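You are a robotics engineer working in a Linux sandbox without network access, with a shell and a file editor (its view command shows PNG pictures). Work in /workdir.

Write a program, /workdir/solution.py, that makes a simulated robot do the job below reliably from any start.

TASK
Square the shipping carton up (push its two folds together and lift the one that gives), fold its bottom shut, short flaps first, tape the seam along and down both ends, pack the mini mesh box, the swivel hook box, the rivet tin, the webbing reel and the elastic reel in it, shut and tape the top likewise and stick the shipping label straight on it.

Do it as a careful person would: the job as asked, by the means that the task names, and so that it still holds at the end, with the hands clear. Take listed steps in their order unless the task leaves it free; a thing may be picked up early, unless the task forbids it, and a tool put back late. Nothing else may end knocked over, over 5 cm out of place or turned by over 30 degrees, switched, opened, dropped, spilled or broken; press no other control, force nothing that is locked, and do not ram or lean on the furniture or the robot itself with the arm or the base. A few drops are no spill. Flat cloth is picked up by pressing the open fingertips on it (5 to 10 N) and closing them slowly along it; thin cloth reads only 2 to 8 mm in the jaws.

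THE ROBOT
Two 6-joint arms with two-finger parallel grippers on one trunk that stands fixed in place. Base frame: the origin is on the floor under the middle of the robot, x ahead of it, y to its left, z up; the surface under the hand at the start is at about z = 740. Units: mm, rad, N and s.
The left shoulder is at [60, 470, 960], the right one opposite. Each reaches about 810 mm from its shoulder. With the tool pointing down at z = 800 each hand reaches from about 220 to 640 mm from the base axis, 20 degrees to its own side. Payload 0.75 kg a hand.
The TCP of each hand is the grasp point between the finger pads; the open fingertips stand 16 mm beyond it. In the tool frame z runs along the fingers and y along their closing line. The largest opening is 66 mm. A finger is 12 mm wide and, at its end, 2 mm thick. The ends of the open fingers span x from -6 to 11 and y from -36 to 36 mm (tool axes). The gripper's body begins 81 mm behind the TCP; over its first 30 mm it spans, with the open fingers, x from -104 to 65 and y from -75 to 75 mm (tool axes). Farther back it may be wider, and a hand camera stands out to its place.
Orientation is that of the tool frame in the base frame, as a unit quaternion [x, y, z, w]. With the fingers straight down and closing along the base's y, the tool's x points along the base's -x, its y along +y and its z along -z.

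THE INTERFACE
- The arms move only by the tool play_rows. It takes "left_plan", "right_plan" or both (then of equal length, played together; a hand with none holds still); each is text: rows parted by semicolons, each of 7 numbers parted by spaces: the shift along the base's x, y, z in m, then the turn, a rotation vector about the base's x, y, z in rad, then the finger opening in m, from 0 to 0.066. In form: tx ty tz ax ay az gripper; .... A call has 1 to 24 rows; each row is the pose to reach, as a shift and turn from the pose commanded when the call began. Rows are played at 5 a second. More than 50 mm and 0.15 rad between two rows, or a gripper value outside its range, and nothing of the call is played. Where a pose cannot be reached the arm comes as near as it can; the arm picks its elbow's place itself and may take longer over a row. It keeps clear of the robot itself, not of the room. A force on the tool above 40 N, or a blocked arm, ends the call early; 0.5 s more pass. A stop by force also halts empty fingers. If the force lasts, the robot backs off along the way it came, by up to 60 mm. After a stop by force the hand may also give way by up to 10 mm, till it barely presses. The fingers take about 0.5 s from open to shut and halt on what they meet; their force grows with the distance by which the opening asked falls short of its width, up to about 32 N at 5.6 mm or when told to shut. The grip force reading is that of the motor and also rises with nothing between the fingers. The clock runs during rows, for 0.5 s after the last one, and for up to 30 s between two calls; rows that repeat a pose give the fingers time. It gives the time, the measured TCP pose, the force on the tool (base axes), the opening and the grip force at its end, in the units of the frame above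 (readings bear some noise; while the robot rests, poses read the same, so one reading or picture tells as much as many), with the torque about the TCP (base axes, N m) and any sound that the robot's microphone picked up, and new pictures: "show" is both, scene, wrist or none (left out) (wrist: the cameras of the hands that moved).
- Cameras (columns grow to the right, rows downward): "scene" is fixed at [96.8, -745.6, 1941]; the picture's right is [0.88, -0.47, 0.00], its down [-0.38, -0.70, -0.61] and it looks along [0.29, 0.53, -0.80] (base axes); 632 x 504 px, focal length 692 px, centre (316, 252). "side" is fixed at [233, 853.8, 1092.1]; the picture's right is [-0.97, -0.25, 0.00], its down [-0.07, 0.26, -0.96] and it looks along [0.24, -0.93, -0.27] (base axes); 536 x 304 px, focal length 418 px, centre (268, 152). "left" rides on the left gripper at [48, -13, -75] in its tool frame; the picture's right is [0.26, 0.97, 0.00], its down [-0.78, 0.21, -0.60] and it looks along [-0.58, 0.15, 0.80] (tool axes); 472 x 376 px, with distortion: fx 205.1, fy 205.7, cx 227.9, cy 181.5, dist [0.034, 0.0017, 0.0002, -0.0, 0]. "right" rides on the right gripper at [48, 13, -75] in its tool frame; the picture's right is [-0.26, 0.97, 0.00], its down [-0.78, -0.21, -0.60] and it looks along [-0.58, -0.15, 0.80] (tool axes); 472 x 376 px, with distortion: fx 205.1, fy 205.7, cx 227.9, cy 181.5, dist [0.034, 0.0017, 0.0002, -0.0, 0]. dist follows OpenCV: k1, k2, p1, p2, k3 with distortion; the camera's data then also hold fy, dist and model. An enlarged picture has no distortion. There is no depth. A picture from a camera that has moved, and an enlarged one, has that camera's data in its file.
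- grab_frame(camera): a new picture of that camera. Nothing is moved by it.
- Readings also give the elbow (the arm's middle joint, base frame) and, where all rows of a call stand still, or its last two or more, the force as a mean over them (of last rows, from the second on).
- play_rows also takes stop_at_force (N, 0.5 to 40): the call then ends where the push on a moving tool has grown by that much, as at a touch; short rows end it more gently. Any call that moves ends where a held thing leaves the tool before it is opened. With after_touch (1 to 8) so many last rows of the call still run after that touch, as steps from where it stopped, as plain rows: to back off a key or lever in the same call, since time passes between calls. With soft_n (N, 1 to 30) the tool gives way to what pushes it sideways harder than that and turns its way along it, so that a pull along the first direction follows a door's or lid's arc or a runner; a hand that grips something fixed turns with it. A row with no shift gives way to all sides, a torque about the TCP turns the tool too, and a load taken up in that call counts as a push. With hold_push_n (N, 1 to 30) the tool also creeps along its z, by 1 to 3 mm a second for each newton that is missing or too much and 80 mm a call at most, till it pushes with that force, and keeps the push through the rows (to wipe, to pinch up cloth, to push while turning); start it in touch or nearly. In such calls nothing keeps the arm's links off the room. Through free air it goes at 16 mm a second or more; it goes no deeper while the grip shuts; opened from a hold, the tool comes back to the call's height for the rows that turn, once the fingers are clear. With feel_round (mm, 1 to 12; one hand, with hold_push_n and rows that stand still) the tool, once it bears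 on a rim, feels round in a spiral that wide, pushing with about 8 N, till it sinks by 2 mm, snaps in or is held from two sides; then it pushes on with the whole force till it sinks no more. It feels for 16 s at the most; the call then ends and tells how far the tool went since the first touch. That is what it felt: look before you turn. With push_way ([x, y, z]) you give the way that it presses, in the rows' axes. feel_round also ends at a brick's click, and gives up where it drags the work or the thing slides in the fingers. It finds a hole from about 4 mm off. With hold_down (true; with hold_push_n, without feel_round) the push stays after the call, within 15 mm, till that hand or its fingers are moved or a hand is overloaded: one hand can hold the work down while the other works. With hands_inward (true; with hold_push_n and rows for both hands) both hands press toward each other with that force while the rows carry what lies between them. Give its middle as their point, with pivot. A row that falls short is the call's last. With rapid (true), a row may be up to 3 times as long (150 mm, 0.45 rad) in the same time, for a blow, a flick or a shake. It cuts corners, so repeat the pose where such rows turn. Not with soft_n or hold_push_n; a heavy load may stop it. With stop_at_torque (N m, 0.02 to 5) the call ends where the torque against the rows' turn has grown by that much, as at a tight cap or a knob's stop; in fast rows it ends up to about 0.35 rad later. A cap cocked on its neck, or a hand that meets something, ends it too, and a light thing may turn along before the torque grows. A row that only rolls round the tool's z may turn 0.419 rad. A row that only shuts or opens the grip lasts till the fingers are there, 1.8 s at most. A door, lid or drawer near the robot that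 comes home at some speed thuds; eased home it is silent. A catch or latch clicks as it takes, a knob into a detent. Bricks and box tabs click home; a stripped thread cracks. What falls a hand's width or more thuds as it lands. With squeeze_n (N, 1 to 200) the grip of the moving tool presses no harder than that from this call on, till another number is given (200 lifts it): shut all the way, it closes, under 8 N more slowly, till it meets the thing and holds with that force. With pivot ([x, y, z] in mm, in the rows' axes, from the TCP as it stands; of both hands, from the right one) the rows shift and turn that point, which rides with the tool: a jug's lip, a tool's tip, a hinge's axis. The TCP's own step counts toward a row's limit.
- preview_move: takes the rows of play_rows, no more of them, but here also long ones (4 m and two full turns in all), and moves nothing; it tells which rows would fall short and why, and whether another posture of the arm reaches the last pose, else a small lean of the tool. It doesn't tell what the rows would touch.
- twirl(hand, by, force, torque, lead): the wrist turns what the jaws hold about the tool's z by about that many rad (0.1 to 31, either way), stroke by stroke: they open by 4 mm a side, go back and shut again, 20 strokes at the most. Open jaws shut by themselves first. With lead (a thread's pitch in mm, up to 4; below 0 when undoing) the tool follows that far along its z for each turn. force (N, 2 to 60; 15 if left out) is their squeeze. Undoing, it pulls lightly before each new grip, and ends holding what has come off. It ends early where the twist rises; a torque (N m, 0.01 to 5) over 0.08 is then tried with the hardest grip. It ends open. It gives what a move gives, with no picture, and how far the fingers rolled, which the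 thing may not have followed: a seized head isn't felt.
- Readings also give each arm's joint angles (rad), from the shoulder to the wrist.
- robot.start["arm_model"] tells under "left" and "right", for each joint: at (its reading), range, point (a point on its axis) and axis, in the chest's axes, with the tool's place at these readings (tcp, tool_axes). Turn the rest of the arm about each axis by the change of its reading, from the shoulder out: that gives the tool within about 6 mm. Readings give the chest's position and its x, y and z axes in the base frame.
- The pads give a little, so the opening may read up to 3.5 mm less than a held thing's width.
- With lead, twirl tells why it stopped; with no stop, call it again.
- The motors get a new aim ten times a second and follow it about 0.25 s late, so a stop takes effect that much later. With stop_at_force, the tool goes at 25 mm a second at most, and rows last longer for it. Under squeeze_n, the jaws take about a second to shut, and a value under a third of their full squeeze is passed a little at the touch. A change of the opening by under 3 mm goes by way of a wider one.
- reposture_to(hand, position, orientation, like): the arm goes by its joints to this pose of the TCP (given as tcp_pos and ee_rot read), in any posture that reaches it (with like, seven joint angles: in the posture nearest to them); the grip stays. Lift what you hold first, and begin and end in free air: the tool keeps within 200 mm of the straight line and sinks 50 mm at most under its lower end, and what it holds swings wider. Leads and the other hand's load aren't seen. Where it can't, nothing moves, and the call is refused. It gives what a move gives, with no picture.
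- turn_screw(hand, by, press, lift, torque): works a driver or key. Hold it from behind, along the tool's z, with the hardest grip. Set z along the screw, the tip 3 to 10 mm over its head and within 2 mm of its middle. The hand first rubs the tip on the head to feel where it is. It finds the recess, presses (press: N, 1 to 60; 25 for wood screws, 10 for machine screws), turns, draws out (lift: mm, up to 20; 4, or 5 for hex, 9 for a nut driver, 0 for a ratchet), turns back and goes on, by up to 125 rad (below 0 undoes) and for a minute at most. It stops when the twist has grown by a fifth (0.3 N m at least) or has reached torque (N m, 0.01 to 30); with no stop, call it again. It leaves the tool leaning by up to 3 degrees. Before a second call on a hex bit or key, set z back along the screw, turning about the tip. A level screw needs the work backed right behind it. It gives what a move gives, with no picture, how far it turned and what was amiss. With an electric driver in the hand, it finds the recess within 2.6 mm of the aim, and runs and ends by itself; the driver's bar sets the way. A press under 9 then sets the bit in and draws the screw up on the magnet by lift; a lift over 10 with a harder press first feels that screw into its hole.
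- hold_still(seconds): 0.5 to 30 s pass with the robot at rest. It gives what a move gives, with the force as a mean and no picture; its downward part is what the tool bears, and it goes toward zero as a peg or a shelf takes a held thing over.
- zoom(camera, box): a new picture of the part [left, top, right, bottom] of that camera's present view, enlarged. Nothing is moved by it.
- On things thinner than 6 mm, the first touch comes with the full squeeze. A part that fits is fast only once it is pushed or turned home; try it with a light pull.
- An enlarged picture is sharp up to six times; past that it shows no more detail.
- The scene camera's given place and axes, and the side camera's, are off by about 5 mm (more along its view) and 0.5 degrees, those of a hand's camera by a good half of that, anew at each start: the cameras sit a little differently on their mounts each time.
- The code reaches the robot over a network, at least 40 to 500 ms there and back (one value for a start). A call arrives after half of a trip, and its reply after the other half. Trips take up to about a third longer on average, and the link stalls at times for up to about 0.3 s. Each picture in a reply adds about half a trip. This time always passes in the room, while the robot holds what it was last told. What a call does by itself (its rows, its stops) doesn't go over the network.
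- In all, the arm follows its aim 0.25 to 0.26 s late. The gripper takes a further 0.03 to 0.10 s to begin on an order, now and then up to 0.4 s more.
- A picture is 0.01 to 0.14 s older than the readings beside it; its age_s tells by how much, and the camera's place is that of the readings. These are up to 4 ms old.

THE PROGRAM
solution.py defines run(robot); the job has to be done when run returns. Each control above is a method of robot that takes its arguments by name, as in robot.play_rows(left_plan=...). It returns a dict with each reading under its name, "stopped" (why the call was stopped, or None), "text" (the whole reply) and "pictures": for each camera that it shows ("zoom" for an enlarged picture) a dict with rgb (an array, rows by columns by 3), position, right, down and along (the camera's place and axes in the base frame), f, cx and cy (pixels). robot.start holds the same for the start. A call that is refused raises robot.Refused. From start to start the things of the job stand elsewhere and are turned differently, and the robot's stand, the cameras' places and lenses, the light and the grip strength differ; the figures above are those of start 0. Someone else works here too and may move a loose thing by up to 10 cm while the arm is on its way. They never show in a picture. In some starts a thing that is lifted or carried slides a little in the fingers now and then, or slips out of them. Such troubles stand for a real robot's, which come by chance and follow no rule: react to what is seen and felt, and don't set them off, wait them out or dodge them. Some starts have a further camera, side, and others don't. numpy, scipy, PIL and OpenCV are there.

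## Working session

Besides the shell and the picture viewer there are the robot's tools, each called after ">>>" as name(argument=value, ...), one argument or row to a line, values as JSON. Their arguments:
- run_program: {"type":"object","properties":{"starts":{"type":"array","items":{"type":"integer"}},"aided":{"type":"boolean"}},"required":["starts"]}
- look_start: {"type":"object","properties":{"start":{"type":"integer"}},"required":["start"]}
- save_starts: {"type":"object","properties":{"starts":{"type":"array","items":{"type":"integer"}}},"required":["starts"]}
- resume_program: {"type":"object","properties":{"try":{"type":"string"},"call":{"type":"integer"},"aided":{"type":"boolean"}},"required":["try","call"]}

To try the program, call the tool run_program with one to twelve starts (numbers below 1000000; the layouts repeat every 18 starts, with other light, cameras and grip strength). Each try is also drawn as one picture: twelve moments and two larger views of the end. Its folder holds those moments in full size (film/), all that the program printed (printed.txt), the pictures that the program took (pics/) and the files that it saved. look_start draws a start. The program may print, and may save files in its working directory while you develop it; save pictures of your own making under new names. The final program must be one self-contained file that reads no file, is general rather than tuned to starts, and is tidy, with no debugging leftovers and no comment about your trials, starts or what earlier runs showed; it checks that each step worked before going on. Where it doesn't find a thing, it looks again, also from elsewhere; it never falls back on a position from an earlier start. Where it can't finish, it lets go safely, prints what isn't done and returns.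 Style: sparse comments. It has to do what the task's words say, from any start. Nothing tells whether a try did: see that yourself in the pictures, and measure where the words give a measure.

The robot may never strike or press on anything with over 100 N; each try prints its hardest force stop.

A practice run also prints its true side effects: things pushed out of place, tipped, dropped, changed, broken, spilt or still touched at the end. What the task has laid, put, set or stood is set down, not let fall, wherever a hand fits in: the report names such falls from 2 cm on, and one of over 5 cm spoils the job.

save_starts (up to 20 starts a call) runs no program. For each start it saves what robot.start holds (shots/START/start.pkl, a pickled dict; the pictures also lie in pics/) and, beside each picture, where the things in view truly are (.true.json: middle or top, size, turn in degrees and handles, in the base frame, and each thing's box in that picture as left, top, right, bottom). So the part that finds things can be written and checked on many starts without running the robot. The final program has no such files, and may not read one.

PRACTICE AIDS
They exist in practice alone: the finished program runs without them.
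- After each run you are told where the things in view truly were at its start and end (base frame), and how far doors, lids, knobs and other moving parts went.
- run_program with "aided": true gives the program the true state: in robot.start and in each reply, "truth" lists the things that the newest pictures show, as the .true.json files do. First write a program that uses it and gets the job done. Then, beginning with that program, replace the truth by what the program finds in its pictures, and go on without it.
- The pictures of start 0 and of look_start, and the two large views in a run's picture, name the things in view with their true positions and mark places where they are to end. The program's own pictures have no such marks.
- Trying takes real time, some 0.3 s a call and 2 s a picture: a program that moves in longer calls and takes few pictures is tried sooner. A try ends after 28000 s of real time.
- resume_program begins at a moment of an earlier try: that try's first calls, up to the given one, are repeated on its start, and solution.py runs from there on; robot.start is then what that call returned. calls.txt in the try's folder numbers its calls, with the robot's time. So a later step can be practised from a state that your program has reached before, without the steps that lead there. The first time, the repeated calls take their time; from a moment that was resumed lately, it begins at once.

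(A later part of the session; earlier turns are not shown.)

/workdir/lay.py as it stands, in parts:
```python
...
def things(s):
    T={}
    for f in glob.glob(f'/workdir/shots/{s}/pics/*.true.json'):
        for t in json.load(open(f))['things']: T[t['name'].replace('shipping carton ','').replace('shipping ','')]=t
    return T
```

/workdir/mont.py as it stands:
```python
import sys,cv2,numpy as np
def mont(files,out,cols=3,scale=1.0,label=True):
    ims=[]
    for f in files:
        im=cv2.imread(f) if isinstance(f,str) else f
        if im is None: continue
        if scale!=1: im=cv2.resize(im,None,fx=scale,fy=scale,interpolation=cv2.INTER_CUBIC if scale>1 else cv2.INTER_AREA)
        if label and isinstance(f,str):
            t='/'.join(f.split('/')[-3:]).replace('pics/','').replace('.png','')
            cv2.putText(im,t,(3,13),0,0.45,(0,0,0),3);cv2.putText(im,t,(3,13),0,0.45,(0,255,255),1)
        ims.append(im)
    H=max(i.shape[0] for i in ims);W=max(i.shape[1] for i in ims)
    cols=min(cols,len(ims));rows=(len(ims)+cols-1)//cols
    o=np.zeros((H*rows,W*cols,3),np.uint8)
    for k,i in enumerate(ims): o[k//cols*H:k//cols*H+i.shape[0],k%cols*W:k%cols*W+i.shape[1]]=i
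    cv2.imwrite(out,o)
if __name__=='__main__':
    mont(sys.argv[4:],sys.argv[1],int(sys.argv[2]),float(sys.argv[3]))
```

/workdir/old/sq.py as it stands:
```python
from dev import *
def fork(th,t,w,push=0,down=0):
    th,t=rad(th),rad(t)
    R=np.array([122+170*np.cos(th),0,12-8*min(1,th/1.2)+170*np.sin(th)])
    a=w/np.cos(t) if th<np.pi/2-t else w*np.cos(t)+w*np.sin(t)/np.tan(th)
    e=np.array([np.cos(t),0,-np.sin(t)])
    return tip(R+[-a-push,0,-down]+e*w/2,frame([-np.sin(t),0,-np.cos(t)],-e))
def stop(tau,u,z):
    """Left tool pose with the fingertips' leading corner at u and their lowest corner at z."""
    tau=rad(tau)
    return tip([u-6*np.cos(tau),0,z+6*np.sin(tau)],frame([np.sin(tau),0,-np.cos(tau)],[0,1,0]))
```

```bash
cd /workdir; cat dev.py sq.py fl.py tp.py
```

```text
import os,pickle,traceback
os.system('python3 /workdir/build.py') if not os.environ.get('NOBUILD') and os.getcwd()=='/workdir' else None
from lib import *
import lib
np.set_printoptions(precision=1,suppress=True,linewidth=200)
def log(*a): print(*a,file=open('log.txt','a'))
def cframe(c): return flat(*c['centre'][:2],rad(c['yaw']))
MOCK=[]
class Mixin:
    def devinit(s):
        s.watch=['carton'];s.T={};s.S={};s.up(s.robot.start)
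        if s.robot.start['clock']>1:
            d=pickle.load(open('/workdir/resume.pkl','rb'));T=s.T;d.pop('obstacles',0);s.__dict__.update(d);s.T={**s.T,**T};log('resumed')
    def up(s,r):
        s.now={t['name'].replace('shipping carton ','').replace('shipping ',''):t for t in r.get('truth') or []};s.T.update(s.now)
    def snap(s,tag='',cams=('scene',)):
        seen={}
        for c in cams: s.up(s.robot.grab_frame(camera=c));seen.update(s.now)
        s.now=seen;o=f'[{tag}] t={s.last["clock"]} '
        for n,t in sorted(seen.items()):
            if 'now' in t:
                if 'flap' not in n or abs(t['now'])>1.5: o+=''.join(w[0] for w in n.split()).upper()+f'={t["now"]:.0f} '
            elif n in s.watch: o+=f'{n}{np.array(t.get("centre",t.get("top"))).astype(int)}y{t.get("yaw")}t{t.get("tilt")} '
        log(o)
    def st(s,hs=('left','right'),ref=None):
        o=''
        for h in hs:
            T=s.tcp(h);C=(ref or s.goal)[h]
            o+=f'{h[0]} p{T[:3,3].round()} e{T[:3,3]-C[:3,3]} r{deg(apart(T,C)[1]):.1f} F{np.array(s.last[h+"_wrist_force"]).round()} g{s.width(h)} | '
        log('   ',o)
    def mark(s,tag):
        s.last=s.robot.hold_still(seconds=0.5);s.qq={h:s.q(h) for h in SIDE}
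        pickle.dump({k:v for k,v in s.__dict__.items() if k not in('robot','last')},open(f'mark_{tag}.pkl','wb'));log('MARK',tag,'t',s.last['clock'],'call',s.robot._n-1)
    def play(s,*a,**k):
        ok=super().play(*a,**k)
        if not ok: log('STOP',s.last['clock'],str(s.last['stopped'])[:100],*[(s.tcp(h)[:3,3].round(),s.q(h).round(2).tolist()) for h in a[1]])
        elif any(apart(s.tcp(h),s.cmd[h])[1]>.12 for h in a[1]) or 'short' in s.last.get('text','')[:400]: log('OFF',s.last['clock'],[round(deg(apart(s.tcp(h),s.cmd[h])[1])) for h in a[1]],'short' in s.last.get('text','')[:400])
        return ok
    def zoomat(b,h,p,r):
        if h in SIDE or h not in b.S: b.S[h]=b.robot.grab_frame(camera=h)['pictures'][h]
        c=b.S[h];d=np.array(p)-c['position'];z=d@c['along'];u=c['cx']+c['f']*(d@c['right'])/z;v=c['cy']+c['f']*(d@c['down'])/z
        k=c['f']*r/z;H,W=c['rgb'].shape[:2]
        try: r=b.robot.zoom(camera=h,box=[int(x) for x in np.clip([u-k*1.25,v-k,u+k*1.25,v+k],0,[W,H,W,H])]);b.up(r);return r['pictures']['zoom']
        except b.robot.Refused as e: log('zoom refused',e)
class Dev(Mixin,Arms):
    def __init__(s,robot): super().__init__(robot);s.devinit()
def guard(f):
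    def run(robot):
        try: f(robot)
        except Exception: log(traceback.format_exc()[-900:])
    return run
def gun_truth(g,R0):
    d=unit(np.array(g['centre'])-g['handles'][0]);e=unit([93,17,0])
    f=lambda r:np.r_[(rot(r)@R0)@e-d,np.arccos((rot(r)@R0)[2,2])-np.radians(g['tilt']),0.05*r]
    R=rot(least_squares(f,np.zeros(3)).x)@R0
    return pose(np.array(g['centre'])+R@[141.5,-50.5,0],R)
from dev import *
both=('left','right')
def corner(s,t,u,z):
    """s=+1 pushes toward +u (left hand); the inner corner of the tip is at u,z"""
    t=rad(t);R=frame([s*np.sin(t),0,-np.cos(t)],[0,s,0])
    return tips(np.array([u,0,z])+6*R[:,0],R)
def square(b,C,C1,tl=20,tr=18,h=10,P=16):
    u=C[:3,0]
    l0,r0=C@corner(1,tl,-130,12*np.sin(rad(tl))),C@corner(-1,tr,300,12*np.sin(rad(tr)))
    b.move(left=[up(l0,60),up(l0,18)],right=[up(r0,60),up(r0,18)],gl=0,gr=0);b.settle(left=up(l0,18),right=up(r0,18))
    b.move(left=up(l0,-7),right=up(r0,-6),step=6,press=both)
    dr,dl=b.lag('right')[2]-6,b.lag('left')[2]-7;log('table',dl,dr)
    L=lambda C,t,z=0:up(C@corner(1,t,-130,12*np.sin(rad(t))+z),dl);R=lambda C,t,u,z:up(C@corner(-1,t,u,z),dr)
    b.move(left=L(C,tl),right=R(C,tr,300,h),fl=-4*Z,step=6);b.settle(right=R(C,tr,300,h),tol=.8)
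    b.move(right=R(C,tr,274,h),step=6,press=both)
    b.move(right=R(C,tr,280,h),fl=P*u-6*Z,fr=-P*u)
    b.move(right=R(C,tr,276,h+35),fr=-P*.7*u,fl=P*.7*u-6*Z,step=6);b.snap('lift')
    top=lambda th:np.array([110+170*np.cos(rad(th)),4+168*np.sin(rad(th))])
    def at(C,th,tl,z=0,down=4):
        p=top(th);d=C[:3,:3]@unit([p[0]+130,0,p[1]-4])
        return dict(left=L(C,tl,z),right=R(C,18+th*.2,*p),fl=8.5*(d if z else C[:3,0])-down*Z,fr=-8.5*d)
    def go(*rows,**k): b.move(**{n:[r[n] for r in rows] for n in rows[0]},**k);b.st()
    go(at(C,30,24),at(C,45,28),step=12);b.snap(45)
    go(at(C,45,28,3,0),*[at(blend(C,C1,t),45,28,3,0) for t in (.33,.67,1)],at(C1,45,30),step=15);b.snap('shift')
    go(at(C1,60,38),at(C1,75,45),at(C1,88,48),step=12);b.snap(88)
    F=lambda g,f:C1[:3,:3]@(f*np.array([-np.sin(rad(g)),0,-np.cos(rad(g))]))
    b.move(right=R(C1,30,*top(92)),fr=F(25,13),fl=0,left=L(C1,48,3),press=both);b.st();b.snap('over')
    b.move(left=[shift(L(C1,48,20),-60*C1[:3,0]),shift(L(C1,20,150),-170*C1[:3,0])]);b.st();b.snap('alone')
    for th,g,f in ((105,20,10),(125,10,7),(146,0,6)):
        b.move(right=R(C1,20,*top(th)),fr=F(g,f),step=12);b.st(['right']);b.snap(th)
    b.robot.hold_still(seconds=10);b.snap('held')
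    b.move(right=[R(C1,20,*top(th)) for th in (130,115,100)]+[R(C1,20,130,210)],fr=[F(10,4),F(15,3),F(15,1),np.zeros(3)],step=15);b.snap('rel')
def grip(T,s,t,p=(0,0,0),out=0):
    """hand s on an end wall; T: x along u, closing line along y; tilt t about the closing line"""
    R=frame([s*np.cos(rad(t)),0,-np.sin(rad(t))],[0,s,0])
    return T@tips(np.array([-s*(122+out),0,0])+p,R)
def pinch(K,h,z,t,flip,out=0):
    """K carton frame (x long, z to top); closing line along K.z or K.y"""
    pass
def hands(M,t,out=0):
    """M: x along u, y = closing line, origin pinch centre. t: tilt"""
    o={}
    for h,s in SIDE.items():
        R=frame([s*np.cos(rad(t)),0,-np.sin(rad(t))],[0,s,0])
        o[h]=M@tips([-s*(120+6*abs(np.sin(rad(t)))+out),0,0],R)
    return o
def rollx(a): return pose(R=rot(X*rad(a)))
def duo(b,rows,f,**k):
    return b.move(left=[hands(*r)['left'] for r in rows],right=[hands(*r)['right'] for r in rows],fl=[f*r[0][:3,0] for r in rows],fr=[-f*r[0][:3,0] for r in rows],**k)
def stand(b,C,C1):
    M0=C@pose([0,0,132])@rollx(-90)
    b.move(right=shift(up(b.tcp('right'),30),60*C[:3,0]))
    for h,T in hands(up(M0,90),0,60).items(): b.swing(h,T)
    duo(b,[(M0,0,25)],0,gl=52,gr=52);b.settle(**hands(M0,0,25));b.st()
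    duo(b,[(M0,0,0)],0,step=10,press=both);duo(b,[(M0,0,0)],5);b.st();b.snap('pinched')
    M1=C1@pose([0,45,136]);rows=[]
    for a in range(0,91,15):
        M=blend(C,M1,a/90);M[2,3]=TABLE+np.sin(rad(a))*136+np.cos(rad(a))*132+15
        rows.append((M@rollx(-90-a),-30*a/90))
    duo(b,rows,5,step=20);b.st();b.snap('up')
    M1=M1@rollx(180)
    duo(b,[(up(M1,-3),-30)],5,step=6);b.st();b.snap('down')
    duo(b,[(up(M1,-3),-30)],0,press=both);duo(b,[(up(M1,-3),-30,25)],0,step=15);b.snap('rel')
    return M1
def down(t,s,d):
    """tool down, leaning t toward direction d (unit), closing line s"""
    return frame(np.sin(rad(t))*np.asarray(d)-np.cos(rad(t))*Z,s)
def kframe(b):
    c=b.T['carton'];a=rad(c['yaw']);l,r=[np.array(b.T[n]['centre']) for n in('left wall','right wall')]
    return flat(*((l+r)/2)[:2],a,924)
def short(b,K,h,end=135):
    """K: origin at crease level centre, x along length toward right hand"""
    s=SIDE[h];rows=[]
    for a,r in ((-15,74),(0,74),(20,68),(45,56),(70,42),(90,33),(115,30),(end,30)):
        t=np.interp(a,[0,90,140],[35,20,5]);A=rad(a);n=np.array([-s*np.cos(A),0,np.sin(A)])
        rows.append(K@corner(s,t,*(np.array([-s*116+s*r*np.sin(A),0,r*np.cos(A)])+n*4+(s*X*11*np.clip((a-45)/45,0,1)))[[0,2]]))
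    b.swing(h,up(rows[0],50));b.move(**{h:rows[:4],'g'+h[0]:0},step=15);b.snap(h);b.move(**{h:rows[4:]},step=15,press=both);b.st([h]);b.snap(h)
    b.robot.hold_still(seconds=5)
    b.move(**{h:[rows[-2],rows[-3],up(rows[-3],110)]},step=20);b.snap('rel')
def long(b,K,h,v,end=88):
    """v=+1 far flap"""
    s=SIDE[h];rows=[]
    for a,r in ((-15,76),(0,76),(20,72),(45,64),(70,58),(end,55)):
        A=rad(a);p=np.array([-s*40,v*(85-r*np.sin(A)),4+r*np.cos(A)])+4*np.array([0,v*np.cos(A),np.sin(A)])
        rows.append(K@tips(p+Z*3,frame([s*.6,-v*.1,-.8],[0,s,0])))
    b.swing(h,up(rows[0],50));b.move(**{h:rows,'g'+h[0]:0},step=15,press=both);b.st([h]);b.snap(h)
    b.robot.hold_still(seconds=5)
    b.move(**{h:[rows[-2],rows[-3],up(rows[-3],50)]},step=20);b.snap('rel')
def park(b,h): b.swing(h,pose([330,280*SIDE[h],1050],frame(-Z,Y)))
from sq import *
def touch(p,n,d,y):
    R=frame(d,y);n=unit(n)
    return tips(np.asarray(p,float)+n*(6*abs(R[:,0]@n)+2*abs(R[:,1]@n)),R)
def lean(t,az): return np.array([np.sin(rad(t))*np.cos(rad(az)),np.sin(rad(t))*np.sin(rad(az)),-np.cos(rad(t))])
def orbit(b,K,K1):
    def at(K,out,z,t):
        K=up(K,z-24)
        return dict(left=K@touch([-120-out,0,0],-X,lean(60,0),Y),right=K@touch([120+out,0,0],X,lean(60,180-30*t),Y))
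    for h in both: b.swing(h,at(K,60,130,0)[h],[at(K,0,0,0)[h],at(K1,0,0,1)[h]])
    b.move(**at(K,25,0,0),gl=52,gr=0);b.move(**at(K,0,0,0),step=10,press=both);b.move(fl=4*K[:3,0],fr=-4*K[:3,0])
    Ks=[(blend(K,K1,t),t) for t in (0,.25,.5,.75,1)]
    rows=[at(k,0,10,t) for k,t in Ks]+[at(K1,0,0,1)]
    F=[4*k[:3,0] for k,t in Ks]
    b.move(left=[r['left'] for r in rows],right=[r['right'] for r in rows],fl=F,fr=[-f for f in F],step=20);b.st()
    b.move(fl=0,fr=0,press=both);b.move(**at(K1,25,0,1),step=12);b.snap('orbit')
def poke(K,h,x,z,lam=8,beta=20,y=32):
    s=SIDE[h];R=rot(X*rad(beta))@frame(lean(lam,90-90*s),-X)
    return K@tips([-s*(122-x),y,z],R)
def shorts(b,K,deep=dict(left=(30,-50),right=(40,-36))):
    pts=[(-30,72),(-6,72),(18,68),(38,52),(42,24),(38,0)]
    P={h:[poke(K,h,x,z,y=y) for (x,z),y in zip(pts+[deep[h]],(10,10,10,15,28,32,32))] for h in both}
    for h in both: b.swing(h,up(P[h][0],30),P[h])
    b.move(**{h:P[h][0] for h in both},gl=0,gr=0);b.settle(**{h:P[h][0] for h in both})
    b.move(**P,step=10,press=both);b.st();b.snap('short');b.robot.hold_still(seconds=10)
    b.move(**{h:[poke(K,h,42,0),poke(K,h,42,30)] for h in both},step=6);b.snap('rest')
    b.move(**{h:[poke(K,h,42,60),poke(K,h,0,110)] for h in both},step=30);b.snap('rest')
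def onflap(K,h,a,r,u=-20,w=54):
    s=SIDE[h];A=rad(a);n=np.array([0,s*np.cos(A),np.sin(A)]);p=np.array([u,s*(87-r*np.sin(A)),4+r*np.cos(A)])+2*n
    return K@(touch(p-Y*w/2,n,lean(33,0),Y) if h=='left' else touch(p,n,lean(42,100),X))
def longs(b,K):
    L=lambda *p:[onflap(K,'left',*x) for x in p];R=lambda *p:[onflap(K,'right',*x) for x in p];y=K[:3,1]
    wall=lambda o,z,u=-20:shift(R((0,z,u))[0],-o*y)
    b.move(**{h:[back(b.goal[h],20),up(back(b.goal[h],50),140)] for h in both})
    l0=shift(L((0,36))[0],14*y)
    b.swing('right',wall(18,110),R((0,72),(90,40)));b.swing('left',up(l0,90),L((0,36),(90,58)))
    b.move(left=l0,right=wall(18,70),gl=54,gr=0);b.settle(left=l0,right=wall(18,70))
    b.move(left=L((0,36)),right=wall(0,70),step=8,press=both)
    b.move(right=R((20,70)),fl=-8*y,step=8,press=both)
    b.move(right=R((40,70),(55,70)),fl=-3*y,step=8,press=both);b.st();b.snap('near45')
    b.move(right=R((40,70),(15,70))+[wall(15,60),wall(15,-12),wall(0,-12)],fl=0,step=15,press=both)
    b.move(left=[shift(L((0,36))[0],8*y),shift(L((0,64))[0],8*y),L((0,64))[0]],step=12,press=both)
    b.move(left=L((20,64)),fl=-7*y,step=8,press=both)
    b.move(left=L((40,64),(50,64)),fl=-4*y,step=8,press=both);b.st();b.snap('far40')
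    b.move(left=L((40,64),(25,64)),fl=0,step=15,press=both)
    b.move(right=[wall(15,-12),wall(15,50,30),wall(0,62,30)],step=15,press=both)
    b.move(right=R(*[(a,62,30) for a in (25,45,65,90)]),step=10,press=both);b.move(fr=-5*Z);b.st();b.snap('near')
    b.move(left=L((40,64),(55,64),(72,64),(90,62)),step=10,press=both);b.move(fl=-7*Z);b.st();b.snap('far')
    b.move(right=back(b.goal['right'],100),fr=0);b.snap('hold');b.st();b.zoomat('scene',K[:3,3],200)
from fl import *
AL=40
def gunH(al=AL): return pose([-198,33.5,2],frame([np.sin(rad(al)),0,-np.cos(rad(al))],-Y))
def gunlying(g): return pose([*g['centre'][:2],769],Rz(rad(g['yaw'])))@pose([141.5,-50.5,0])
def tipped(G0,pitch,roll,yaw=0,lift=0):
    R=Rz(rad(yaw))@G0[:3,:3]@Ry(rad(pitch))@rot(X*rad(roll))
    foot=apply(G0,[0,0,-29])+Z*(12*np.sqrt(1-R[2,2]**2)+lift)
    return pose(foot+29*R[:,2],R)
RAISE=[(0,0,0),(10,0,10),(20,0,20),(30,0,30),(40,0,40),(52,10,40),(62,30,40)]
def gunat(K,x,z,l,y=0):
    l=rad(l);return K@pose([x,y,z],np.column_stack([[np.sin(l),0,-np.cos(l)],[np.cos(l),0,np.sin(l)],-Y]))
def seeH(b,H,tag='',cams=('scene',)):
    b.snap(tag,cams)
    if MOCK or 'blue tape gun' not in b.now: return H
    G=gun_truth(b.T['blue tape gun'],(b.tcp('right')@inv(H))[:3,:3]);Hn=inv(G)@b.tcp('right');b.G=G
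    log('   roller',G[:3,3],'inK',apply(inv(kframe(b)),G[:3,3]),'H',Hn[:3,3],'alpha %.0f'%deg(np.arctan2(Hn[0,2],-Hn[2,2])),'pry %.0f'%deg(Hn[1,2]),[n for n in b.now if 'tape' in n and 'gun' not in n]);b.st(['right'])
    return Hn
def fetchpath(K,G0):
    H=gunH();rows=[tipped(G0,p,r)@gunH(al) for p,r,al in RAISE]
    air=[shift(tipped(G0,68,60,0,60),[-50,0,0])@H,gunat(K,230,0,10)@H,gunat(K,170,-30,0)@H]
    return rows,air
def fetch(b,K,G0):
    H=gunH();rows,air=fetchpath(K,G0);T=rows[0]
    b.move(right=up(b.goal['right'],60))
    b.swing('right',up(T,120),rows+air)
    b.move(right=up(T,45),gr=60);b.settle(right=up(T,45));b.move(right=T,step=15);b.settle(right=T)
    b.move(gr=0,hold=6,press=both,squeeze_n=7)
    b.carry('right',2.5,(0,0,10));b.move(right=rows[:5],step=15,turn=.08);seeH(b,H,'pivoted');b.move(gr=0,hold=3,squeeze_n=200)
    b.move(right=rows[5:],step=15,turn=.08);seeH(b,H,'rolled')
    b.carry('right',3.7,apply(inv(H),[-115,48,0]),inv(H)[:3,3]);b.move(right=air,step=20,turn=.1);b.settle(right=air[-1])
    return seeH(b,H,'air')
def look(b,K,x,z,r=90):
    b.zoomat('scene',apply(K,[x,0,z]),r)
def joints(b,h):
    q=b.q(h);w=np.r_[b.last[h+'_wrist_force'],np.array(b.last[h+'_moment'])*1000]
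    log('      dq',(ik(h,b.cmd[h],q)-q)*1000,'model',b.sag(h,q,b.force[h])*1000,'Nm',(jacobian(h,q).T@w/1000).round(2).tolist())
class Stroke:
    def __init__(s,b,K,H): s.b,s.K,s.H=b,K,H
    def go(s,pts,tag=None,F=None,step=8,**k):
        """pts: (x,z,lean); F: (fx,fz)"""
        b=s.b;f=np.zeros(3) if F is None else s.K[:3,:3]@[F[0],0,F[1]]
        if F is not None: k.update(hold_push_n=float(norm(f)),push_way=list(unit(f)))
        ok=b.move(right=[gunat(s.K,*p)@s.H for p in pts],fr=f,step=step,turn=.06,**k)
        if tag:
            s.H=seeH(b,s.H,tag)
            if F is not None and not MOCK: log('      ',b.last['text'][:0],'tilt %.1f steer %.1f'%(deg(b.G[2,2]),deg(b.G[:3,2]@s.K[:3,0])))
def arc(x,z,a0,a1,l0,l1,f0,f1,n=4):
    o=[]
    for t in np.linspace(0,1,n):
        a=rad(a0+t*(a1-a0));f=f0+t*(f1-f0);o.append((x+12*np.cos(a),z+12*np.sin(a),l0+t*(l1-l0),-f*np.cos(a),-f*np.sin(a)))
    return o
def beside(K,z=5): return K@touch([10,62,z],Z,lean(42,-70),Rz(rad(-70))@Y)
```

```bash
cd /workdir; cat pk.py lb.py cal.py solution.py mock.py dv.py lay.py build.py cm.sh last.sh pr2.sh
```

```text
from tp import *
def laygun(b,K,G0,H):
    rows=[tipped(G0,p,r) for p,r,al in RAISE];al=deg(np.arctan2(H[0,2],-H[2,2]))
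    at=lambda a:pose(H[:3,3],gunH(a)[:3,:3])
    b.move(right=[gunat(K,-150,60,25)@H,gunat(K,60,60,20)@H,gunat(K,230,40,15)@H,shift(tipped(G0,68,60,0,60),[-50,0,0])@H,tipped(G0,62,30,0,25)@H,tipped(G0,50,8,0,15)@H,tipped(G0,al,0,0,12)@H],step=30)
    b.settle(right=tipped(G0,al,0,0,12)@H);seeH(b,H,'above')
    b.carry('right',2.5,(0,0,10));b.move(right=tipped(G0,al,0,0,-2)@H,step=6,press=both);seeH(b,H,'foot')
    b.move(gr=0,hold=3,squeeze_n=7,press=both)
    b.move(right=[tipped(G0,a,0)@at(a) for a in np.linspace(al,0,5)],step=12,turn=.08,press=both);seeH(b,H,'flat')
    b.carry('right');b.move(gr=60,hold=3,squeeze_n=200);b.move(right=up(b.goal['right'],90));b.watch.append('blue tape gun');b.snap('laid');b.watch.pop()
N=flat(370,0,rad(-35),924)
def flip(b,K,K1=N,F=5):
    def at(a,z,out=0):
        M=blend(K,K1,a/180)@pose([0,0,z-K[2,3]]);t=rad(np.interp(a,[0,90,180],[30,20,-35]))
        R=Ry(-rad(a))@frame([0,-np.cos(t),-np.sin(t)],-X)
        return dict(left=M@touch([0,89+out,0],Y,R[:,2],R[:,1]),right=M@touch([0,-89-out,0],-Y,lean(55,125),Rz(rad(125))@Y))
    path=[at(a,np.interp(a,[0,30,150,180],[854,925,925,822])) for a in range(0,181,15)];path.insert(1,at(0,875));path.insert(-1,at(180,850))
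    for h in both: b.swing(h,at(0,960,50)[h],[at(0,854,20)[h]]+[p[h] for p in path])
    b.move(**at(0,854,20),gl=66,gr=0);b.settle(**at(0,854,20));b.st()
    y=K[:3,1];k=dict(fl=-F*y,fr=F*y,hold_push_n=F,hands_inward=True)
    b.move(**at(0,854,3),step=10)
    b.move(**at(0,854,0),hold=6,**k);b.st(ref=at(0,854));b.snap('pinched')
    for part in (path[1:4],path[4:9],path[9:]):
        b.move(**{h:[p[h] for p in part] for h in both},step=25,turn=.14,**k);b.st(ref=part[-1]);b.snap('turn',['scene','side'])
    b.move(**at(180,813),step=5,**k);b.st(ref=at(180,813));b.snap('down')
    b.move(**at(180,815,25),fl=0,fr=0,step=12);b.snap('rel')
    b.move(**at(180,970,50))
def ktop(b):
    if MOCK: return up(N,-83)
    c=b.T['inside'];a=rad(b.T['carton']['yaw']);a=wrap(a+rad(35),np.pi)-rad(35)
    return flat(*c['top'][:2],a,841)
def flare(b,K,end=80):
    def at(h,a,r=70,o=0):
        s=SIDE[h];A=rad(a);n=np.array([0,-s*np.cos(A),np.sin(A)]);p=np.array([0,s*(87+r*np.sin(A)),4+r*np.cos(A)])+(2+o)*n
        return K@touch(p,n,lean(20*(s>0),0),s*Y)
    y=K[:3,1];L=lambda *A:[at('left',a) for a in A];R=lambda *A:[at('right',a) for a in A]
    hold=lambda r:at('right',0,r,-4)
    b.swing('right',hold(120),R(0,end));b.move(right=hold(100),gr=60);b.settle(right=hold(100));b.move(right=hold(15),step=15);b.move(gr=0,hold=4,press=both)
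    b.swing('left',at('left',0,110,0),L(0,end));b.move(left=at('left',0,100,14),gl=0);b.settle(left=at('left',0,100,14))
    b.move(left=at('left',0,70,14),step=15);b.st();b.snap('in')
    b.move(left=L(0),step=6,fr=-4*Z,press=both);b.move(left=L(10,20),fl=6*y,fr=-5*y-4*Z,step=6,press=both);b.st();b.snap('20')
    b.move(left=L(40,60,end),fl=[2*y-2*Z,-2*Z+y,-2*Z],fr=-2*y-4*Z,step=8,press=both);b.st();b.snap('end');b.robot.hold_still(seconds=5)
    b.move(left=L(60,45),fl=0,fr=0,step=10,press=both);b.move(gr=60,hold=3);b.move(right=hold(105));b.snap('far')
    b.move(left=[at('left',45,70,12),at('left',0,10,12),at('left',0,-12,12),at('left',0,-12,2)],step=12,press=both)
    b.move(right=at('right',0,105,14),gr=0,hold=2);b.move(right=at('right',0,70,14),step=15);b.snap('in')
    b.move(right=R(0),fl=-2*Z,step=6,press=both);b.move(right=R(10,20),fr=-6*y,fl=5*y-4*Z,step=6,press=both);b.st();b.snap('20')
    b.move(right=R(40,60,end),fr=[-2*y-2*Z,-2*Z-y,-2*Z],fl=2*y-4*Z,step=8,press=both);b.st();b.snap('end');b.robot.hold_still(seconds=5)
    b.move(right=R(60,45),fr=0,fl=0,step=10,press=both)
    b.move(left=[at('left',0,0,8),at('left',0,120,-20)],right=up(b.goal['right'],70));b.snap('flared')
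ITEMS={'swivel hook box':(48,26,-26,-10,748,8,18),'rivet tin':(52,24,26,-10,748,8,17),'mini mesh box':(52,36,0,0,744,4,22),'webbing reel':(56,30,0,-31,780,8,20),'elastic reel':(52,42,0,31,780,0,20)}
def reachable(T,p,limit=560):
    """T rolled about the point p toward the left shoulder's side until the wrist is near enough"""
    for a in range(0,40,2):
        R=rot(T[:3,0]*rad(a));R=R if (R@T[:3,2]-T[:3,2])@(p-shoulder('left'))>0 else R.T
        M=pose(p+R@(T[:3,3]-p),R@T[:3,:3])
        if norm(back(M,200)[:3,3]-shoulder('left'))<limit: return M
    return M
def grasp(p,az,l):
    """tips at p, wrist cam toward azimuth az, leaning l away from it"""
    return tips(p,Rz(az)@frame(lean(l,180),-Y))
def pack(b,K,name):
    w,ht,u,y,floor,l,depth=ITEMS[name];t=b.T[name];c=np.array([*t['centre'][:2],744+ht-depth]);home=np.arctan2(*(shoulder('left')-c)[1::-1])
    az=home+wrap(rad(t['yaw'])+(0 if 'box' in name else np.pi/4*0)-home,np.pi)
    T=grasp(c,az,l);high=lambda T,z:reachable(up(T,z),up(T,z)[:3,3])
    b.swing('left',high(T,110));b.move(left=up(T,45),gl=66);b.settle(left=up(T,45));b.move(left=T,step=15);b.settle(left=T)
    b.watch=[name];b.move(gl=0,hold=4,squeeze_n=20,press=both);b.st(['left'])
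    def at(u,y,z,l=l):
        p=apply(K,[u,y,0])*[1,1,0]+Z*z;return reachable(grasp(p,heading(K)+np.pi/2,l),p)
    z=floor+ht-depth
    b.move(left=[up(T,50),high(T,190)]);b.snap('lifted');b.st(['left'])
    b.move(left=[at(-30,90,975),at(-5,y,935)]);b.move(left=at(u/2,y,860),step=20);b.snap('in',['scene','left']);b.move(left=at(u,y,z+14),step=15);b.settle(left=at(u,y,z+14))
    log('roll',deg(np.arcsin(b.goal['left'][2,1])))
    b.move(fl=-2*Z,hold=7,hold_push_n=2,push_way=[0,0,-1]);log('down',apply(b.tcp('left'),[0,0,16])[2]-z);b.snap('down',['scene','left'])
    b.move(gl=min(66,w+12),fl=0,hold=3);b.move(left=back(b.goal['left'],depth+14),step=12);b.snap('free',['scene','left'])
    if u:
        s=np.sign(u);b.move(left=at(-s*16,y,floor+ht+14),gl=0,hold=2);b.move(left=at(-s*16,y,floor+10),step=12)
        b.move(left=at(s*20,y,floor+10),step=10);b.move(gl=66,hold=3);b.move(left=at(s*10,y,floor+50),step=15);b.snap('pushed',['scene','left'])
    b.move(left=[at(0,y,860),at(-5,y,935),at(-30,90,975)])
    if not MOCK: log('inK',apply(inv(K),b.T[name]['centre']))
def B(K,z): return K@touch([10,58,z],Z,lean(38,-80),Rz(rad(-80))@Y)
def toplongs(b,K):
    L=lambda *p:[onflap(K,'left',*x) for x in p];R=lambda *p:[onflap(K,'right',*x) for x in p];y=K[:3,1]
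    r0,l0=shift(R((-45,66,30))[0],-28*y),shift(L((-45,66,30,0))[0],30*y)
    b.move(left=shift(up(b.goal['left'],30),70*y))
    b.swing('right',up(r0,90),[r0]+R((0,62,30),(90,62,30)));b.swing('left',up(l0,100),[l0]+L((0,64),(90,62))+[B(K,35),B(K,5)])
    b.move(left=l0,right=r0,gl=0,gr=0);b.settle(left=l0,right=r0)
    for A in ((-45,-20,0),(25,45,65)):
        b.move(right=R(*[(a,62,30) for a in A]),left=L(*[(a,62,30,0) for a in A]),step=10,press=both);b.st();b.snap(A[-1])
    b.move(right=R((90,62,30)),step=10,press=both);b.move(fr=-5*Z);b.st();b.snap('near')
    b.move(left=L((40,62,30,0),(15,62,30,0),(-5,64,30,0)),step=15,press=both);b.snap('let')
    b.move(left=L((-5,100,10,0),(-5,105)),gl=0);b.move(gl=54,hold=2);b.move(left=L((-5,64)),step=15,press=both);b.snap('fork')
    b.move(left=L(*[(a,64) for a in (20,40,55,72)],(90,62)),step=10,press=both);b.move(fl=-7*Z);b.st();b.snap('far')
    b.move(right=back(b.goal['right'],100),fr=0);b.snap('hold');b.st();b.zoomat('scene',K[:3,3],200)
def tape(b,K,G0,H=None):
    S=Stroke(b,K,fetch(b,K,G0) if H is None else H)
    S.go([(150,-42,0)],'near');S.go([(138,-42,0)])
    S.go([(136,-42,0)],None,(-5,0),hold=5)
    S.go([(136,-8,0)],'wall',(-5,0),step=3)
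    S.go([(137,30,0),(108,32,0)]);S.go([(108,20,0)],'over')
    S.go([(108,17,0)],'touch',(0,-5),hold=5)
    S.go([(75,17,0)],None,(0,-5));S.go([(50,17,0)],'top',(0,-5))
    L=b.tcp('left');b.move(left=up(L,25),fl=0,step=15);b.move(left=[shift(up(L,35),55*K[:3,1]),B(K,35)]);b.move(left=B(K,8),step=10);b.move(fl=-10*Z,hold=6,hold_push_n=8,push_way=[0,0,-1],hold_down=True);b.st();b.snap('beside')
    S.go([(0,17,10)],None,(0,-5));S.go([(-55,17,25)],None,(0,-5));S.go([(-108,17,40)],'top',(0,-5))
    S.go([(-108,24,40),(-142,22,48),(-142,-15,48)],'off')
    S.go([(-136,-15,48)],'touch',(4,0),hold=5);S.go([(-136,-48,48)],'down',(4,0))
    S.go([(-136,-52,38),(-139,-52,28)],'tilt',(4,0));S.go([(-160,-50,28),(-175,40,35)],'away',step=15);b.zoomat('side',apply(K,[-130,0,-20]),70)
    b.move(left=[up(b.tcp('left'),20),shift(up(b.tcp('left'),70),70*K[:3,1])],fl=0)
    laygun(b,K,G0,S.H)
def shorts2(b,K,deep=dict(left=(30,-50),right=(34,-46))):
    P=lambda h,*pts:[poke(K,h,x,z,y=y) for x,z,y in pts]
    wall=lambda h,o,z=-16:K@touch([-124-o,0,z],-X,lean(33,0),Y) if h=='left' else poke(K,h,-10-o,z,y=10)
    fold=((-6,60,8),(20,55,8),(44,46,12),(46,22,26),(38,0,32))
    for h,o in (('right','left'),('left','right')):
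        u=SIDE[h]*K[:3,0];f='f'+h[0]
        b.swing(o,wall(o,25,115 if o=='left' else 60),[wall(o,0)]);b.swing(h,P(h,(-30,108,10))[0],P(h,*fold))
        b.move(**{'g'+o[0]:60*(o=='left'),'g'+h[0]:0},hold=2)
        b.move(**{o:wall(o,20),h:P(h,(-30,60,8))});b.settle(**{o:wall(o,20),h:P(h,(-30,60,8))[0]})
        b.move(**{o:wall(o,0),h:P(h,fold[0])},step=10,press=both)
        b.move(**{h:P(h,*fold[1:3]),f:[5*u,6*u],'f'+o[0]:-4*u},step=8,press=both);b.st();b.snap('crack')
        b.move(**{h:P(h,*fold[3:],(*deep[h],32)),f:0,'f'+o[0]:0},step=10,press=both);b.st();b.snap('short');b.robot.hold_still(seconds=10)
        b.move(**{h:[poke(K,h,42,0),poke(K,h,42,30)]},step=6)
        b.move(**{h:[poke(K,h,42,60),poke(K,h,0,110)],o:[wall(o,20),wall(o,25,110 if o=='left' else 60)]},step=30);b.snap('rest')
from pk import *
def lframe(t): return pose(t['centre'],Rz(rad(t['yaw']+90)))
def pinchL(L,s,p,k=1,sk=0,z=0):
    """L: x from the free end into the feeder; tips s over the end"""
    R=frame([np.cos(rad(p)),0,-np.sin(rad(p))],k*np.array([np.sin(rad(p)),0,np.cos(rad(p))]))@Ry(rad(sk)*k)
    return L@tips([-57+s,0,z],R)
def see(b,tag,r=90):
    p=apply(b.tcp('right'),[0,0,45]);b.watch=['label'];b.snap(tag,['scene','right']);b.zoomat('scene',p,r);b.st(['right'])
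def takelabel(b,L,s=16):
    x=L[:3,0];k=-1
    T=pinchL(L,s,40,k,z=-3)
    b.swing('right',up(back(T,60),80),[back(T,40),T]);b.move(right=back(T,40),gr=30);b.settle(right=back(T,40))
    b.move(right=T,step=10);b.settle(right=T);b.move(gr=0,hold=5,press=both);see(b,'shut',60)
    b.move(right=[shift(T,-5*x+20*Z),shift(T,10*x+55*Z),shift(T,20*x+130*Z)],step=8);return k
def stick(b,K,k,s=8):
    S=K@pose([-10,-45,4],Rz(np.pi));n=114-s
    at=lambda a,p=40,z=0:pinchL(S@pose([114-s-n*np.cos(rad(a)),0,n*np.sin(rad(a))+z]),s,p,k)
    P=lambda x,z:S@touch([x,0,z],Z,lean(30,180),-Y)
    b.swing('right',at(49,z=40),[at(49),at(4)]);b.settle(right=at(49,z=15))
    b.move(right=[at(a) for a in (49,35,20,10,4)],step=8)
    b.swing('left',P(20,70),[P(20,0)]);b.move(left=P(20,10),gl=44);b.move(fl=-6*Z,hold=8,hold_push_n=5,push_way=[0,0,-1],hold_down=True)
    b.move(right=up(at(4),4),gr=10,hold=3);b.move(right=shift(up(at(4),6),-30*S[:3,0]),step=6);b.carry('right');b.move(right=shift(up(at(4),50),-30*S[:3,0]-60*K[:3,1]));b.move(right=shift(b.goal['right'],[-60,-150,50]))
    b.zoomat('scene',S[:3,3],90)
    for x in (-45,-15,48):
        b.move(left=up(b.tcp('left'),18),fl=0);b.move(left=[P(x,22),P(x,7)]);b.move(fl=-6*Z,hold=6,hold_push_n=5,push_way=[0,0,-1]);b.snap(x);b.zoomat('scene',S[:3,3],90)
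    b.move(left=up(b.tcp('left'),90),fl=0);b.zoomat('scene',S[:3,3],90);b.zoomat('side',S[:3,3],90);log(b.T['label'],S[:3,3],deg(heading(S)))
import pickle,itertools,sys
from dev import *
from dv import proj
def campose(c): return pose(c['position'],np.column_stack([c['right'],c['down'],c['along']]))
def delta(v): return pose(v[:3],rot(v[3:]))
def project(c,C,P,dist=True):
    d=apply(inv(C),P);x=d[:,:2]/d[:,2:]
    if dist: r=(x*x).sum(1,keepdims=True);x=x*(1+c['dist'][0]*r+c['dist'][1]*r*r)
    return x*[c['f'],c['fy']]+[c['cx'],c['cy']]
CORN=np.array(list(itertools.product((-.5,.5),repeat=3)))
def pnp(o,dist=True):
    c=o['pic'];C=campose(c);ts=[t for t in o['truth'] if 'box' in t and 'carton' not in t['name'] and 'size' in t and t['centre'][1]>150 and 'sample' not in t['name'] and 'leaf' not in t['name']]
    def f(v):
        r=[]
        for t in ts:
            uv=project(c,C@delta(v),apply(pose(t['centre'],Rz(rad(t['yaw']))),CORN*t['size']),dist);r+=list(np.r_[uv.min(0),uv.max(0)]-t['box'])
        return np.array(r)
    if len(ts)<5: return None,9,len(ts)
    s=least_squares(f,np.zeros(6),x_scale=[1,1,1,.004,.004,.004],loss='soft_l1');return C@delta(s.x),np.median(np.abs(s.fun)),len(ts)
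if __name__=='__main__':
    for s in (13,4,8):
        D=pickle.load(open(f'runs/077_start{s}/survey.pkl','rb'))
        print(s,'dist',np.median([pnp(o)[1] for o in D[:8]]).round(2),'nodist',np.median([pnp(o,False)[1] for o in D[:8]]).round(2),'max q miss',max(np.abs(o['q']-o['want']).max() for o in D).round(3))
        for o in D[:6]:
            C,e,n=pnp(o)
            if C is not None: T=C@inv(campose(o['pic']))@o['tcp'];print('  ',n,round(e,2),T[:3,3]-o['tcp'][:3,3],deg(rotvec(T@inv(o['tcp']))))
import sys
sys.path.insert(0,'/workdir')
from dev import *
def campose(c): return pose(c['position'],np.column_stack([c['right'],c['down'],c['along']]))
@guard
def run(robot):
    b=Dev(robot);rng=np.random.default_rng(1);out=[]
    M={h:inv(b.tcp(h))@campose(robot.start['pictures'][h]) for h in SIDE}
    b.obstacles['all']=(pose([500,0,0]),[400,900,835])
    b.swing('right',pose([330,-480,1080],frame(-Z,Y)))
    b.snap('',['scene','left']);tray=np.array(b.T['picking tray']['centre'] if 'picking tray' in b.T else [500,350,746.])
    for h,n in (('left',36),('right',0)):
        i=0
        while i<n:
            p=tray+np.r_[rng.uniform(-40,40,2),0];el,az=rad(rng.uniform(40,90)),rng.uniform(0,6.28)
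            d=np.array([np.cos(el)*np.cos(az),np.cos(el)*np.sin(az),-np.sin(el)])
            R=frame(d,rng.normal(size=3))@rot(-X*rad(20));T=pose(p-d*rng.uniform(230,380),R)@inv(M[h])
            other=cKDTree(b.body(OTHER[h],b.q(OTHER[h])))
            ok=[q for q,e in postures(h,[T]) if e>.15 and abs(q[3])<2 and b.room(h,q,other)>25 and norm(links(h,q)[1]-shoulder(h))<570]
            if not ok: continue
            try: way=b.route(h,ok[:1])
            except Failed: continue
            b.move(**{h:[fk(h,q) for q in way[1:]]},step=48,turn=.14,hold=2)
            if MOCK: i+=1;continue
            r=robot.grab_frame(camera=h);i+=1
            out.append(dict(h=h,q=b.q(h),want=way[-1],last=way[-1]-way[-2],tcp=b.tcp(h),pic=r['pictures'][h],truth=r['truth']))
            pickle.dump(out,open('survey.pkl','wb'))
"""python3 mock.py [script] : dry run with an ideal robot; truth comes from script's fake(b,tag) if any"""
import sys,os,pickle,importlib.util,itertools
os.chdir('/workdir');sys.path.insert(0,'/workdir')
import dev
from lib import *
from scipy.spatial import cKDTree
import hand
HP={h:hand.rest(h,14) for h in SIDE}
def body(h,q,g):
    e,w,T=links(h,q)
    return apply(T,HP[h]),apply(T,np.vstack([hand.finger(s,g)[::5] for s in(1,-1)])),np.linspace(e,w,12)
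class Mock:
    class Refused(Exception): pass
    def __init__(s,start):
        s.start=s.r=dict(start);s._n=0;s.q={h:np.delete(start[h+'_joint angles'],2) for h in SIDE};s.g={h:66 for h in SIDE};s.T={h:fk(h,s.q[h]) for h in SIDE};s.cmd=dict(s.T);s.t=start['clock'];s.start=s.read()
    def read(s):
        r=dict(s.r,clock=round(s.t,1),stopped=None,truth=[]);s._n+=1
        for h in SIDE:
            T=fk(h,s.q[h]);r.update({h+'_tcp_pos':T[:3,3],h+'_ee_rot':Rotation.from_matrix(T[:3,:3]).as_quat(),h+'_joint angles':np.insert(s.q[h],2,0),h+'_grip_width':s.g[h]})
        return r
    def check(s,w):
        B={h:body(h,s.q[h],s.g[h]) for h in SIDE}
        d=min(cKDTree(np.vstack(B['left'][:2])).query(np.vstack(B['right'][:2]))[0].min(),cKDTree(B['left'][2]).query(np.vstack(B['right']))[0].min()-30,cKDTree(B['right'][2]).query(np.vstack(B['left']))[0].min()-30)
        w['hands']=min(w.get('hands',999),d)
        for h in SIDE:
            P=B[h][0];w[h[0]+'plat']=min(w.get(h[0]+'plat',999),np.maximum(P[:,0]-170,P[:,2]-833).min())
            w[h[0]+'low']=min(w.get(h[0]+'low',999),P[:,2].min()-786);w[h[0]+'ease']=min(w.get(h[0]+'ease',999),ease(h,s.q[h])*200)
    def warn(s,w):
        w={k:round(v) for k,v in w.items() if v<22}
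        if w:
            import traceback;f=[x for x in traceback.extract_stack() if not x.filename.endswith(('lib.py','mock.py','dev.py'))][-1]
            print('  !',os.path.basename(f.filename),f.lineno,w)
    def play_rows(s,left_plan=None,right_plan=None,**k):
        P={h:np.array([[float(x) for x in r.split()] for r in p.split(';')]) for h,p in (('left',left_plan),('right',right_plan)) if p};w={};c=dict(s.cmd)
        for i in range(len(list(P.values())[0])):
            for h,p in P.items():
                T=pose(c[h][:3,3]+p[i,:3]*1000,rot(p[i,3:6])@c[h][:3,:3]);q=ik(h,T,s.q[h]);s.cmd[h]=T;s.g[h]=p[i,6]*1000
                if q is None: print('  ! unreachable',h);continue
                f=friction(h,q);s.q[h]=np.clip(s.q[h],q-f,q+f)
            s.check(w);s.t+=.2
        s.t+=.8;s.warn(w);return s.read()
    def reposture_to(s,hand,position,orientation,like):
        T=pose(position,Rotation.from_quat(orientation).as_matrix());q=ik(hand,T,np.delete(like,2));q0=s.q[hand];w={}
        print('  reposture',hand,np.round(q-q0,1))
        for t in np.linspace(0,1,15): s.q[hand]=q0+t*(q-q0);s.check(w)
        s.cmd[hand]=T;s.t+=4;s.warn(w);return s.read()
    def hold_still(s,seconds): s.t+=seconds;return s.read()
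    def grab_frame(s,camera): return s.read()
    def zoom(s,camera,box): return dict(s.read(),pictures={'zoom':None})
if __name__=='__main__':
    sp=importlib.util.spec_from_file_location('sol',sys.argv[1] if len(sys.argv)>1 else '/workdir/solution.py')
    dev.log=lambda *a: print(*a) if 'Traceback' in str(a[0]) or 'File' in str(a[0]) or os.environ.get('V') else None
    dev.MOCK.append(1)
    m=importlib.util.module_from_spec(sp);sp.loader.exec_module(m)
    st=pickle.load(open('shots/13/start.pkl','rb'));os.chdir('/tmp')
    if not os.environ.get('FRESH'):
        d=pickle.load(open('/workdir/resume.pkl','rb'));st['clock']=50
        for h in SIDE: st[h+'_joint angles']=np.insert(d['qq'][h] if 'qq' in d else ik(h,d['goal'][h]),2,0)
    r=Mock(st);m.run(r);print('t',round(r.t),'calls',r._n)
import json,cv2,numpy as np,glob,pickle
def load(f):
    c=json.load(open(f.replace('.png','.json')))
    for k in ('position','right','down','along'): c[k]=np.array(c[k])
    c['rgb']=cv2.imread(f)[...,::-1].copy()
    return c
def proj(c,P):
    d=np.asarray(P,float)-c['position'];z=d@c['along'];x=d@c['right']/z;y=d@c['down']/z
    if c.get('dist') is not None:
        k=c['dist'];r=x*x+y*y;s=1+k[0]*r+k[1]*r*r
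        x,y=x*s+2*k[2]*x*y+k[3]*(r+2*x*x),y*s+k[2]*(r+2*y*y)+2*k[3]*x*y
    return np.stack([c['cx']+c['f']*x,c['cy']+c.get('fy',c['f'])*y],-1)
def ortho(c,x0,x1,y0,y1,z,s=1.,grid=50):
    X,Y=np.meshgrid(np.arange(x0,x1,1/s),np.arange(y1,y0,-1/s))
    uv=proj(c,np.stack([X,Y,X*0+z],-1)).astype(np.float32)
    im=cv2.remap(c['rgb'][...,::-1],uv[...,0]-.5,uv[...,1]-.5,cv2.INTER_CUBIC).copy()
    if grid:
        for x in range(int(np.ceil(x0/grid))*grid,int(x1),grid):
            u=int((x-x0)*s);cv2.line(im,(u,0),(u,9999),(0,200,0),1);cv2.putText(im,str(x),(u+2,12),0,.4,(0,255,255))
        for y in range(int(np.ceil(y0/grid))*grid,int(y1),grid):
            v=int((y1-y)*s);cv2.line(im,(0,v),(9999,v),(0,200,0),1);cv2.putText(im,str(y),(2,v-2),0,.4,(0,255,255))
    return im
import json,glob,numpy as np
def things(s):
    T={}
    for f in glob.glob(f'/workdir/shots/{s}/pics/*.true.json'):
        for t in json.load(open(f))['things']: T[t['name'].replace('shipping carton ','').replace('shipping ','')]=t
    return T
import glob,sys
src=''.join(open(f).read() for f in sorted(glob.glob('/workdir/src/*.py')))
open('/workdir/lib.py','w').write(src)
if len(sys.argv)>1: open('/workdir/solution.py','w').write(src)
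#!/bin/bash
# cm.sh run tag : copies the mark and prints the call number
cd /workdir; d=$(ls -d runs/$1*); cp $d/mark_$2.pkl resume.pkl; t=$(grep "MARK $2 " $d/log.txt | awk '{print $4}'); echo $d t=$t; grep hold_still $d/calls.txt | tail -8 | cut -c1-80
#!/bin/bash
# usage: last.sh glob n cols scale
cd /workdir; d=${D:-$(ls -d runs/* | tail -1)}; python3 mont.py v/a.png ${3:-3} ${4:-1} $(ls $d/pics/*.png | grep -v 000_ | grep -E "${1:-.}" | tail -${2:-9})
./pr.sh | sed -E 's/(BBF|FBF|LBF|RBF)=90 //g; s/(LW|RW|BW)=[0-9]+ //g; s/roller \[[^]]*\] //; s/ +/ /g'
```

```bash
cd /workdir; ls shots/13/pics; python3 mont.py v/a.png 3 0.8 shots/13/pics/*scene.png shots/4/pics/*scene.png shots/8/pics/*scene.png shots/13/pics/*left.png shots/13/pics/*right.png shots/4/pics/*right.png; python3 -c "
from lay import *
for n,t in things(13).items(): print(n,{k:v for k,v in t.items() if k not in('name','box')})
"; ls runs | tail -12; ls runs/077_start13/pics | head -5
```

```text
000_left.json
000_left.png
000_left.true.json
000_right.json
000_right.png
000_right.true.json
000_scene.json
000_scene.png
000_scene.true.json
000_side.json
000_side.png
000_side.true.json
carton {'centre': [465.0, 38.0, 742.0], 'size': [240.0, 101.0, 4.0], 'yaw': -100.0, 'tilt': 0, 'foot_top_z': [740.0, 743.0]}
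mini mesh box {'centre': [406.0, 343.0, 762.0], 'size': [150.0, 52.0, 36.0], 'yaw': 97.0, 'tilt': 0, 'foot_top_z': [744.0, 780.0]}
inside {'top': [421.0, 46.0, 828.0], 'size': [228.0, 158.0], 'yaw': -100.0}
swivel hook box {'centre': [496.0, 309.0, 757.0], 'size': [75.0, 48.0, 26.0], 'yaw': 97.0, 'tilt': 0, 'foot_top_z': [744.0, 770.0]}
rivet tin {'centre': [484.0, 410.0, 756.0], 'size': [52.0, 52.0, 24.0], 'yaw': 97.0, 'tilt': 0, 'foot_top_z': [744.0, 768.0]}
webbing reel {'centre': [583.0, 314.0, 759.0], 'size': [56.0, 56.0, 30.0], 'yaw': 97.0, 'tilt': 0, 'foot_top_z': [744.0, 774.0]}
elastic reel {'centre': [571.0, 413.0, 765.0], 'size': [52.0, 52.0, 42.0], 'yaw': 97.0, 'tilt': 0, 'foot_top_z': [744.0, 786.0]}
label {'centre': [672.0, -316.0, 815.0], 'size': [76.0, 114.0, 0.0], 'yaw': -122.0, 'tilt': 0, 'foot_top_z': [814.0, 816.0]}
picking tray {'centre': [496.0, 354.0, 746.0], 'size': [220.0, 270.0, 12.0], 'yaw': 97.0, 'tilt': 0, 'foot_top_z': [740.0, 752.0]}
back bottom flap {'centre': [342.0, -112.0, 752.0], 'handles': [[301.0, -144.0, 752.0]], 'moves': 'turns', 'axis': [-0.18, -0.98, 0.0], 'pivot': [385.0, -120.0, 752.0], 'now': 0.0, 'shut_open': [90.0, 0.0]}
front bottom flap {'centre': [373.0, 55.0, 742.0], 'handles': [[345.0, 100.0, 742.0]], 'moves': 'turns', 'axis': [0.18, 0.98, 0.0], 'pivot': [415.0, 47.0, 742.0], 'now': 0.0, 'shut_open': [90.0, 0.0]}
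back wall {'centre': [435.0, -129.0, 752.0], 'moves': 'turns', 'axis': [-0.98, 0.18, 0.0], 'pivot': [413.0, -247.0, 750.0], 'now': 178.0, 'shut_open': [90.0, 0.0]}
left bottom flap {'centre': [383.0, 89.0, 749.0], 'handles': [[344.0, 68.0, 750.0]], 'moves': 'turns', 'axis': [-0.18, -0.98, 0.03], 'pivot': [425.0, 81.0, 749.0], 'now': 0.0, 'shut_open': [90.0, 0.0]}
left wall {'centre': [471.0, 73.0, 749.0], 'moves': 'turns', 'axis': [-0.98, 0.18, 0.0], 'pivot': [456.0, -11.0, 750.0], 'now': 2.0, 'shut_open': [90.0, 0.0]}
left top flap {'centre': [560.0, 57.0, 749.0], 'handles': [[594.0, 51.0, 749.0]], 'moves': 'turns', 'axis': [0.18, 0.98, -0.03], 'pivot': [517.0, 65.0, 749.0], 'now': 0.0, 'shut_open': [90.0, 0.0]}
back top flap {'centre': [527.0, -146.0, 752.0], 'handles': [[561.0, -152.0, 752.0]], 'moves': 'turns', 'axis': [0.18, 0.98, 0.0], 'pivot': [484.0, -138.0, 752.0], 'now': 0.0, 'shut_open': [90.0, 0.0]}
068_start13
069_start13
070_start13
071_start13
072_start13
073_start13
074_start13
075_start13
076_start13
077_start13
077_start4
077_start8
000_left.json
000_left.png
000_right.json
000_right.png
000_scene.json
```

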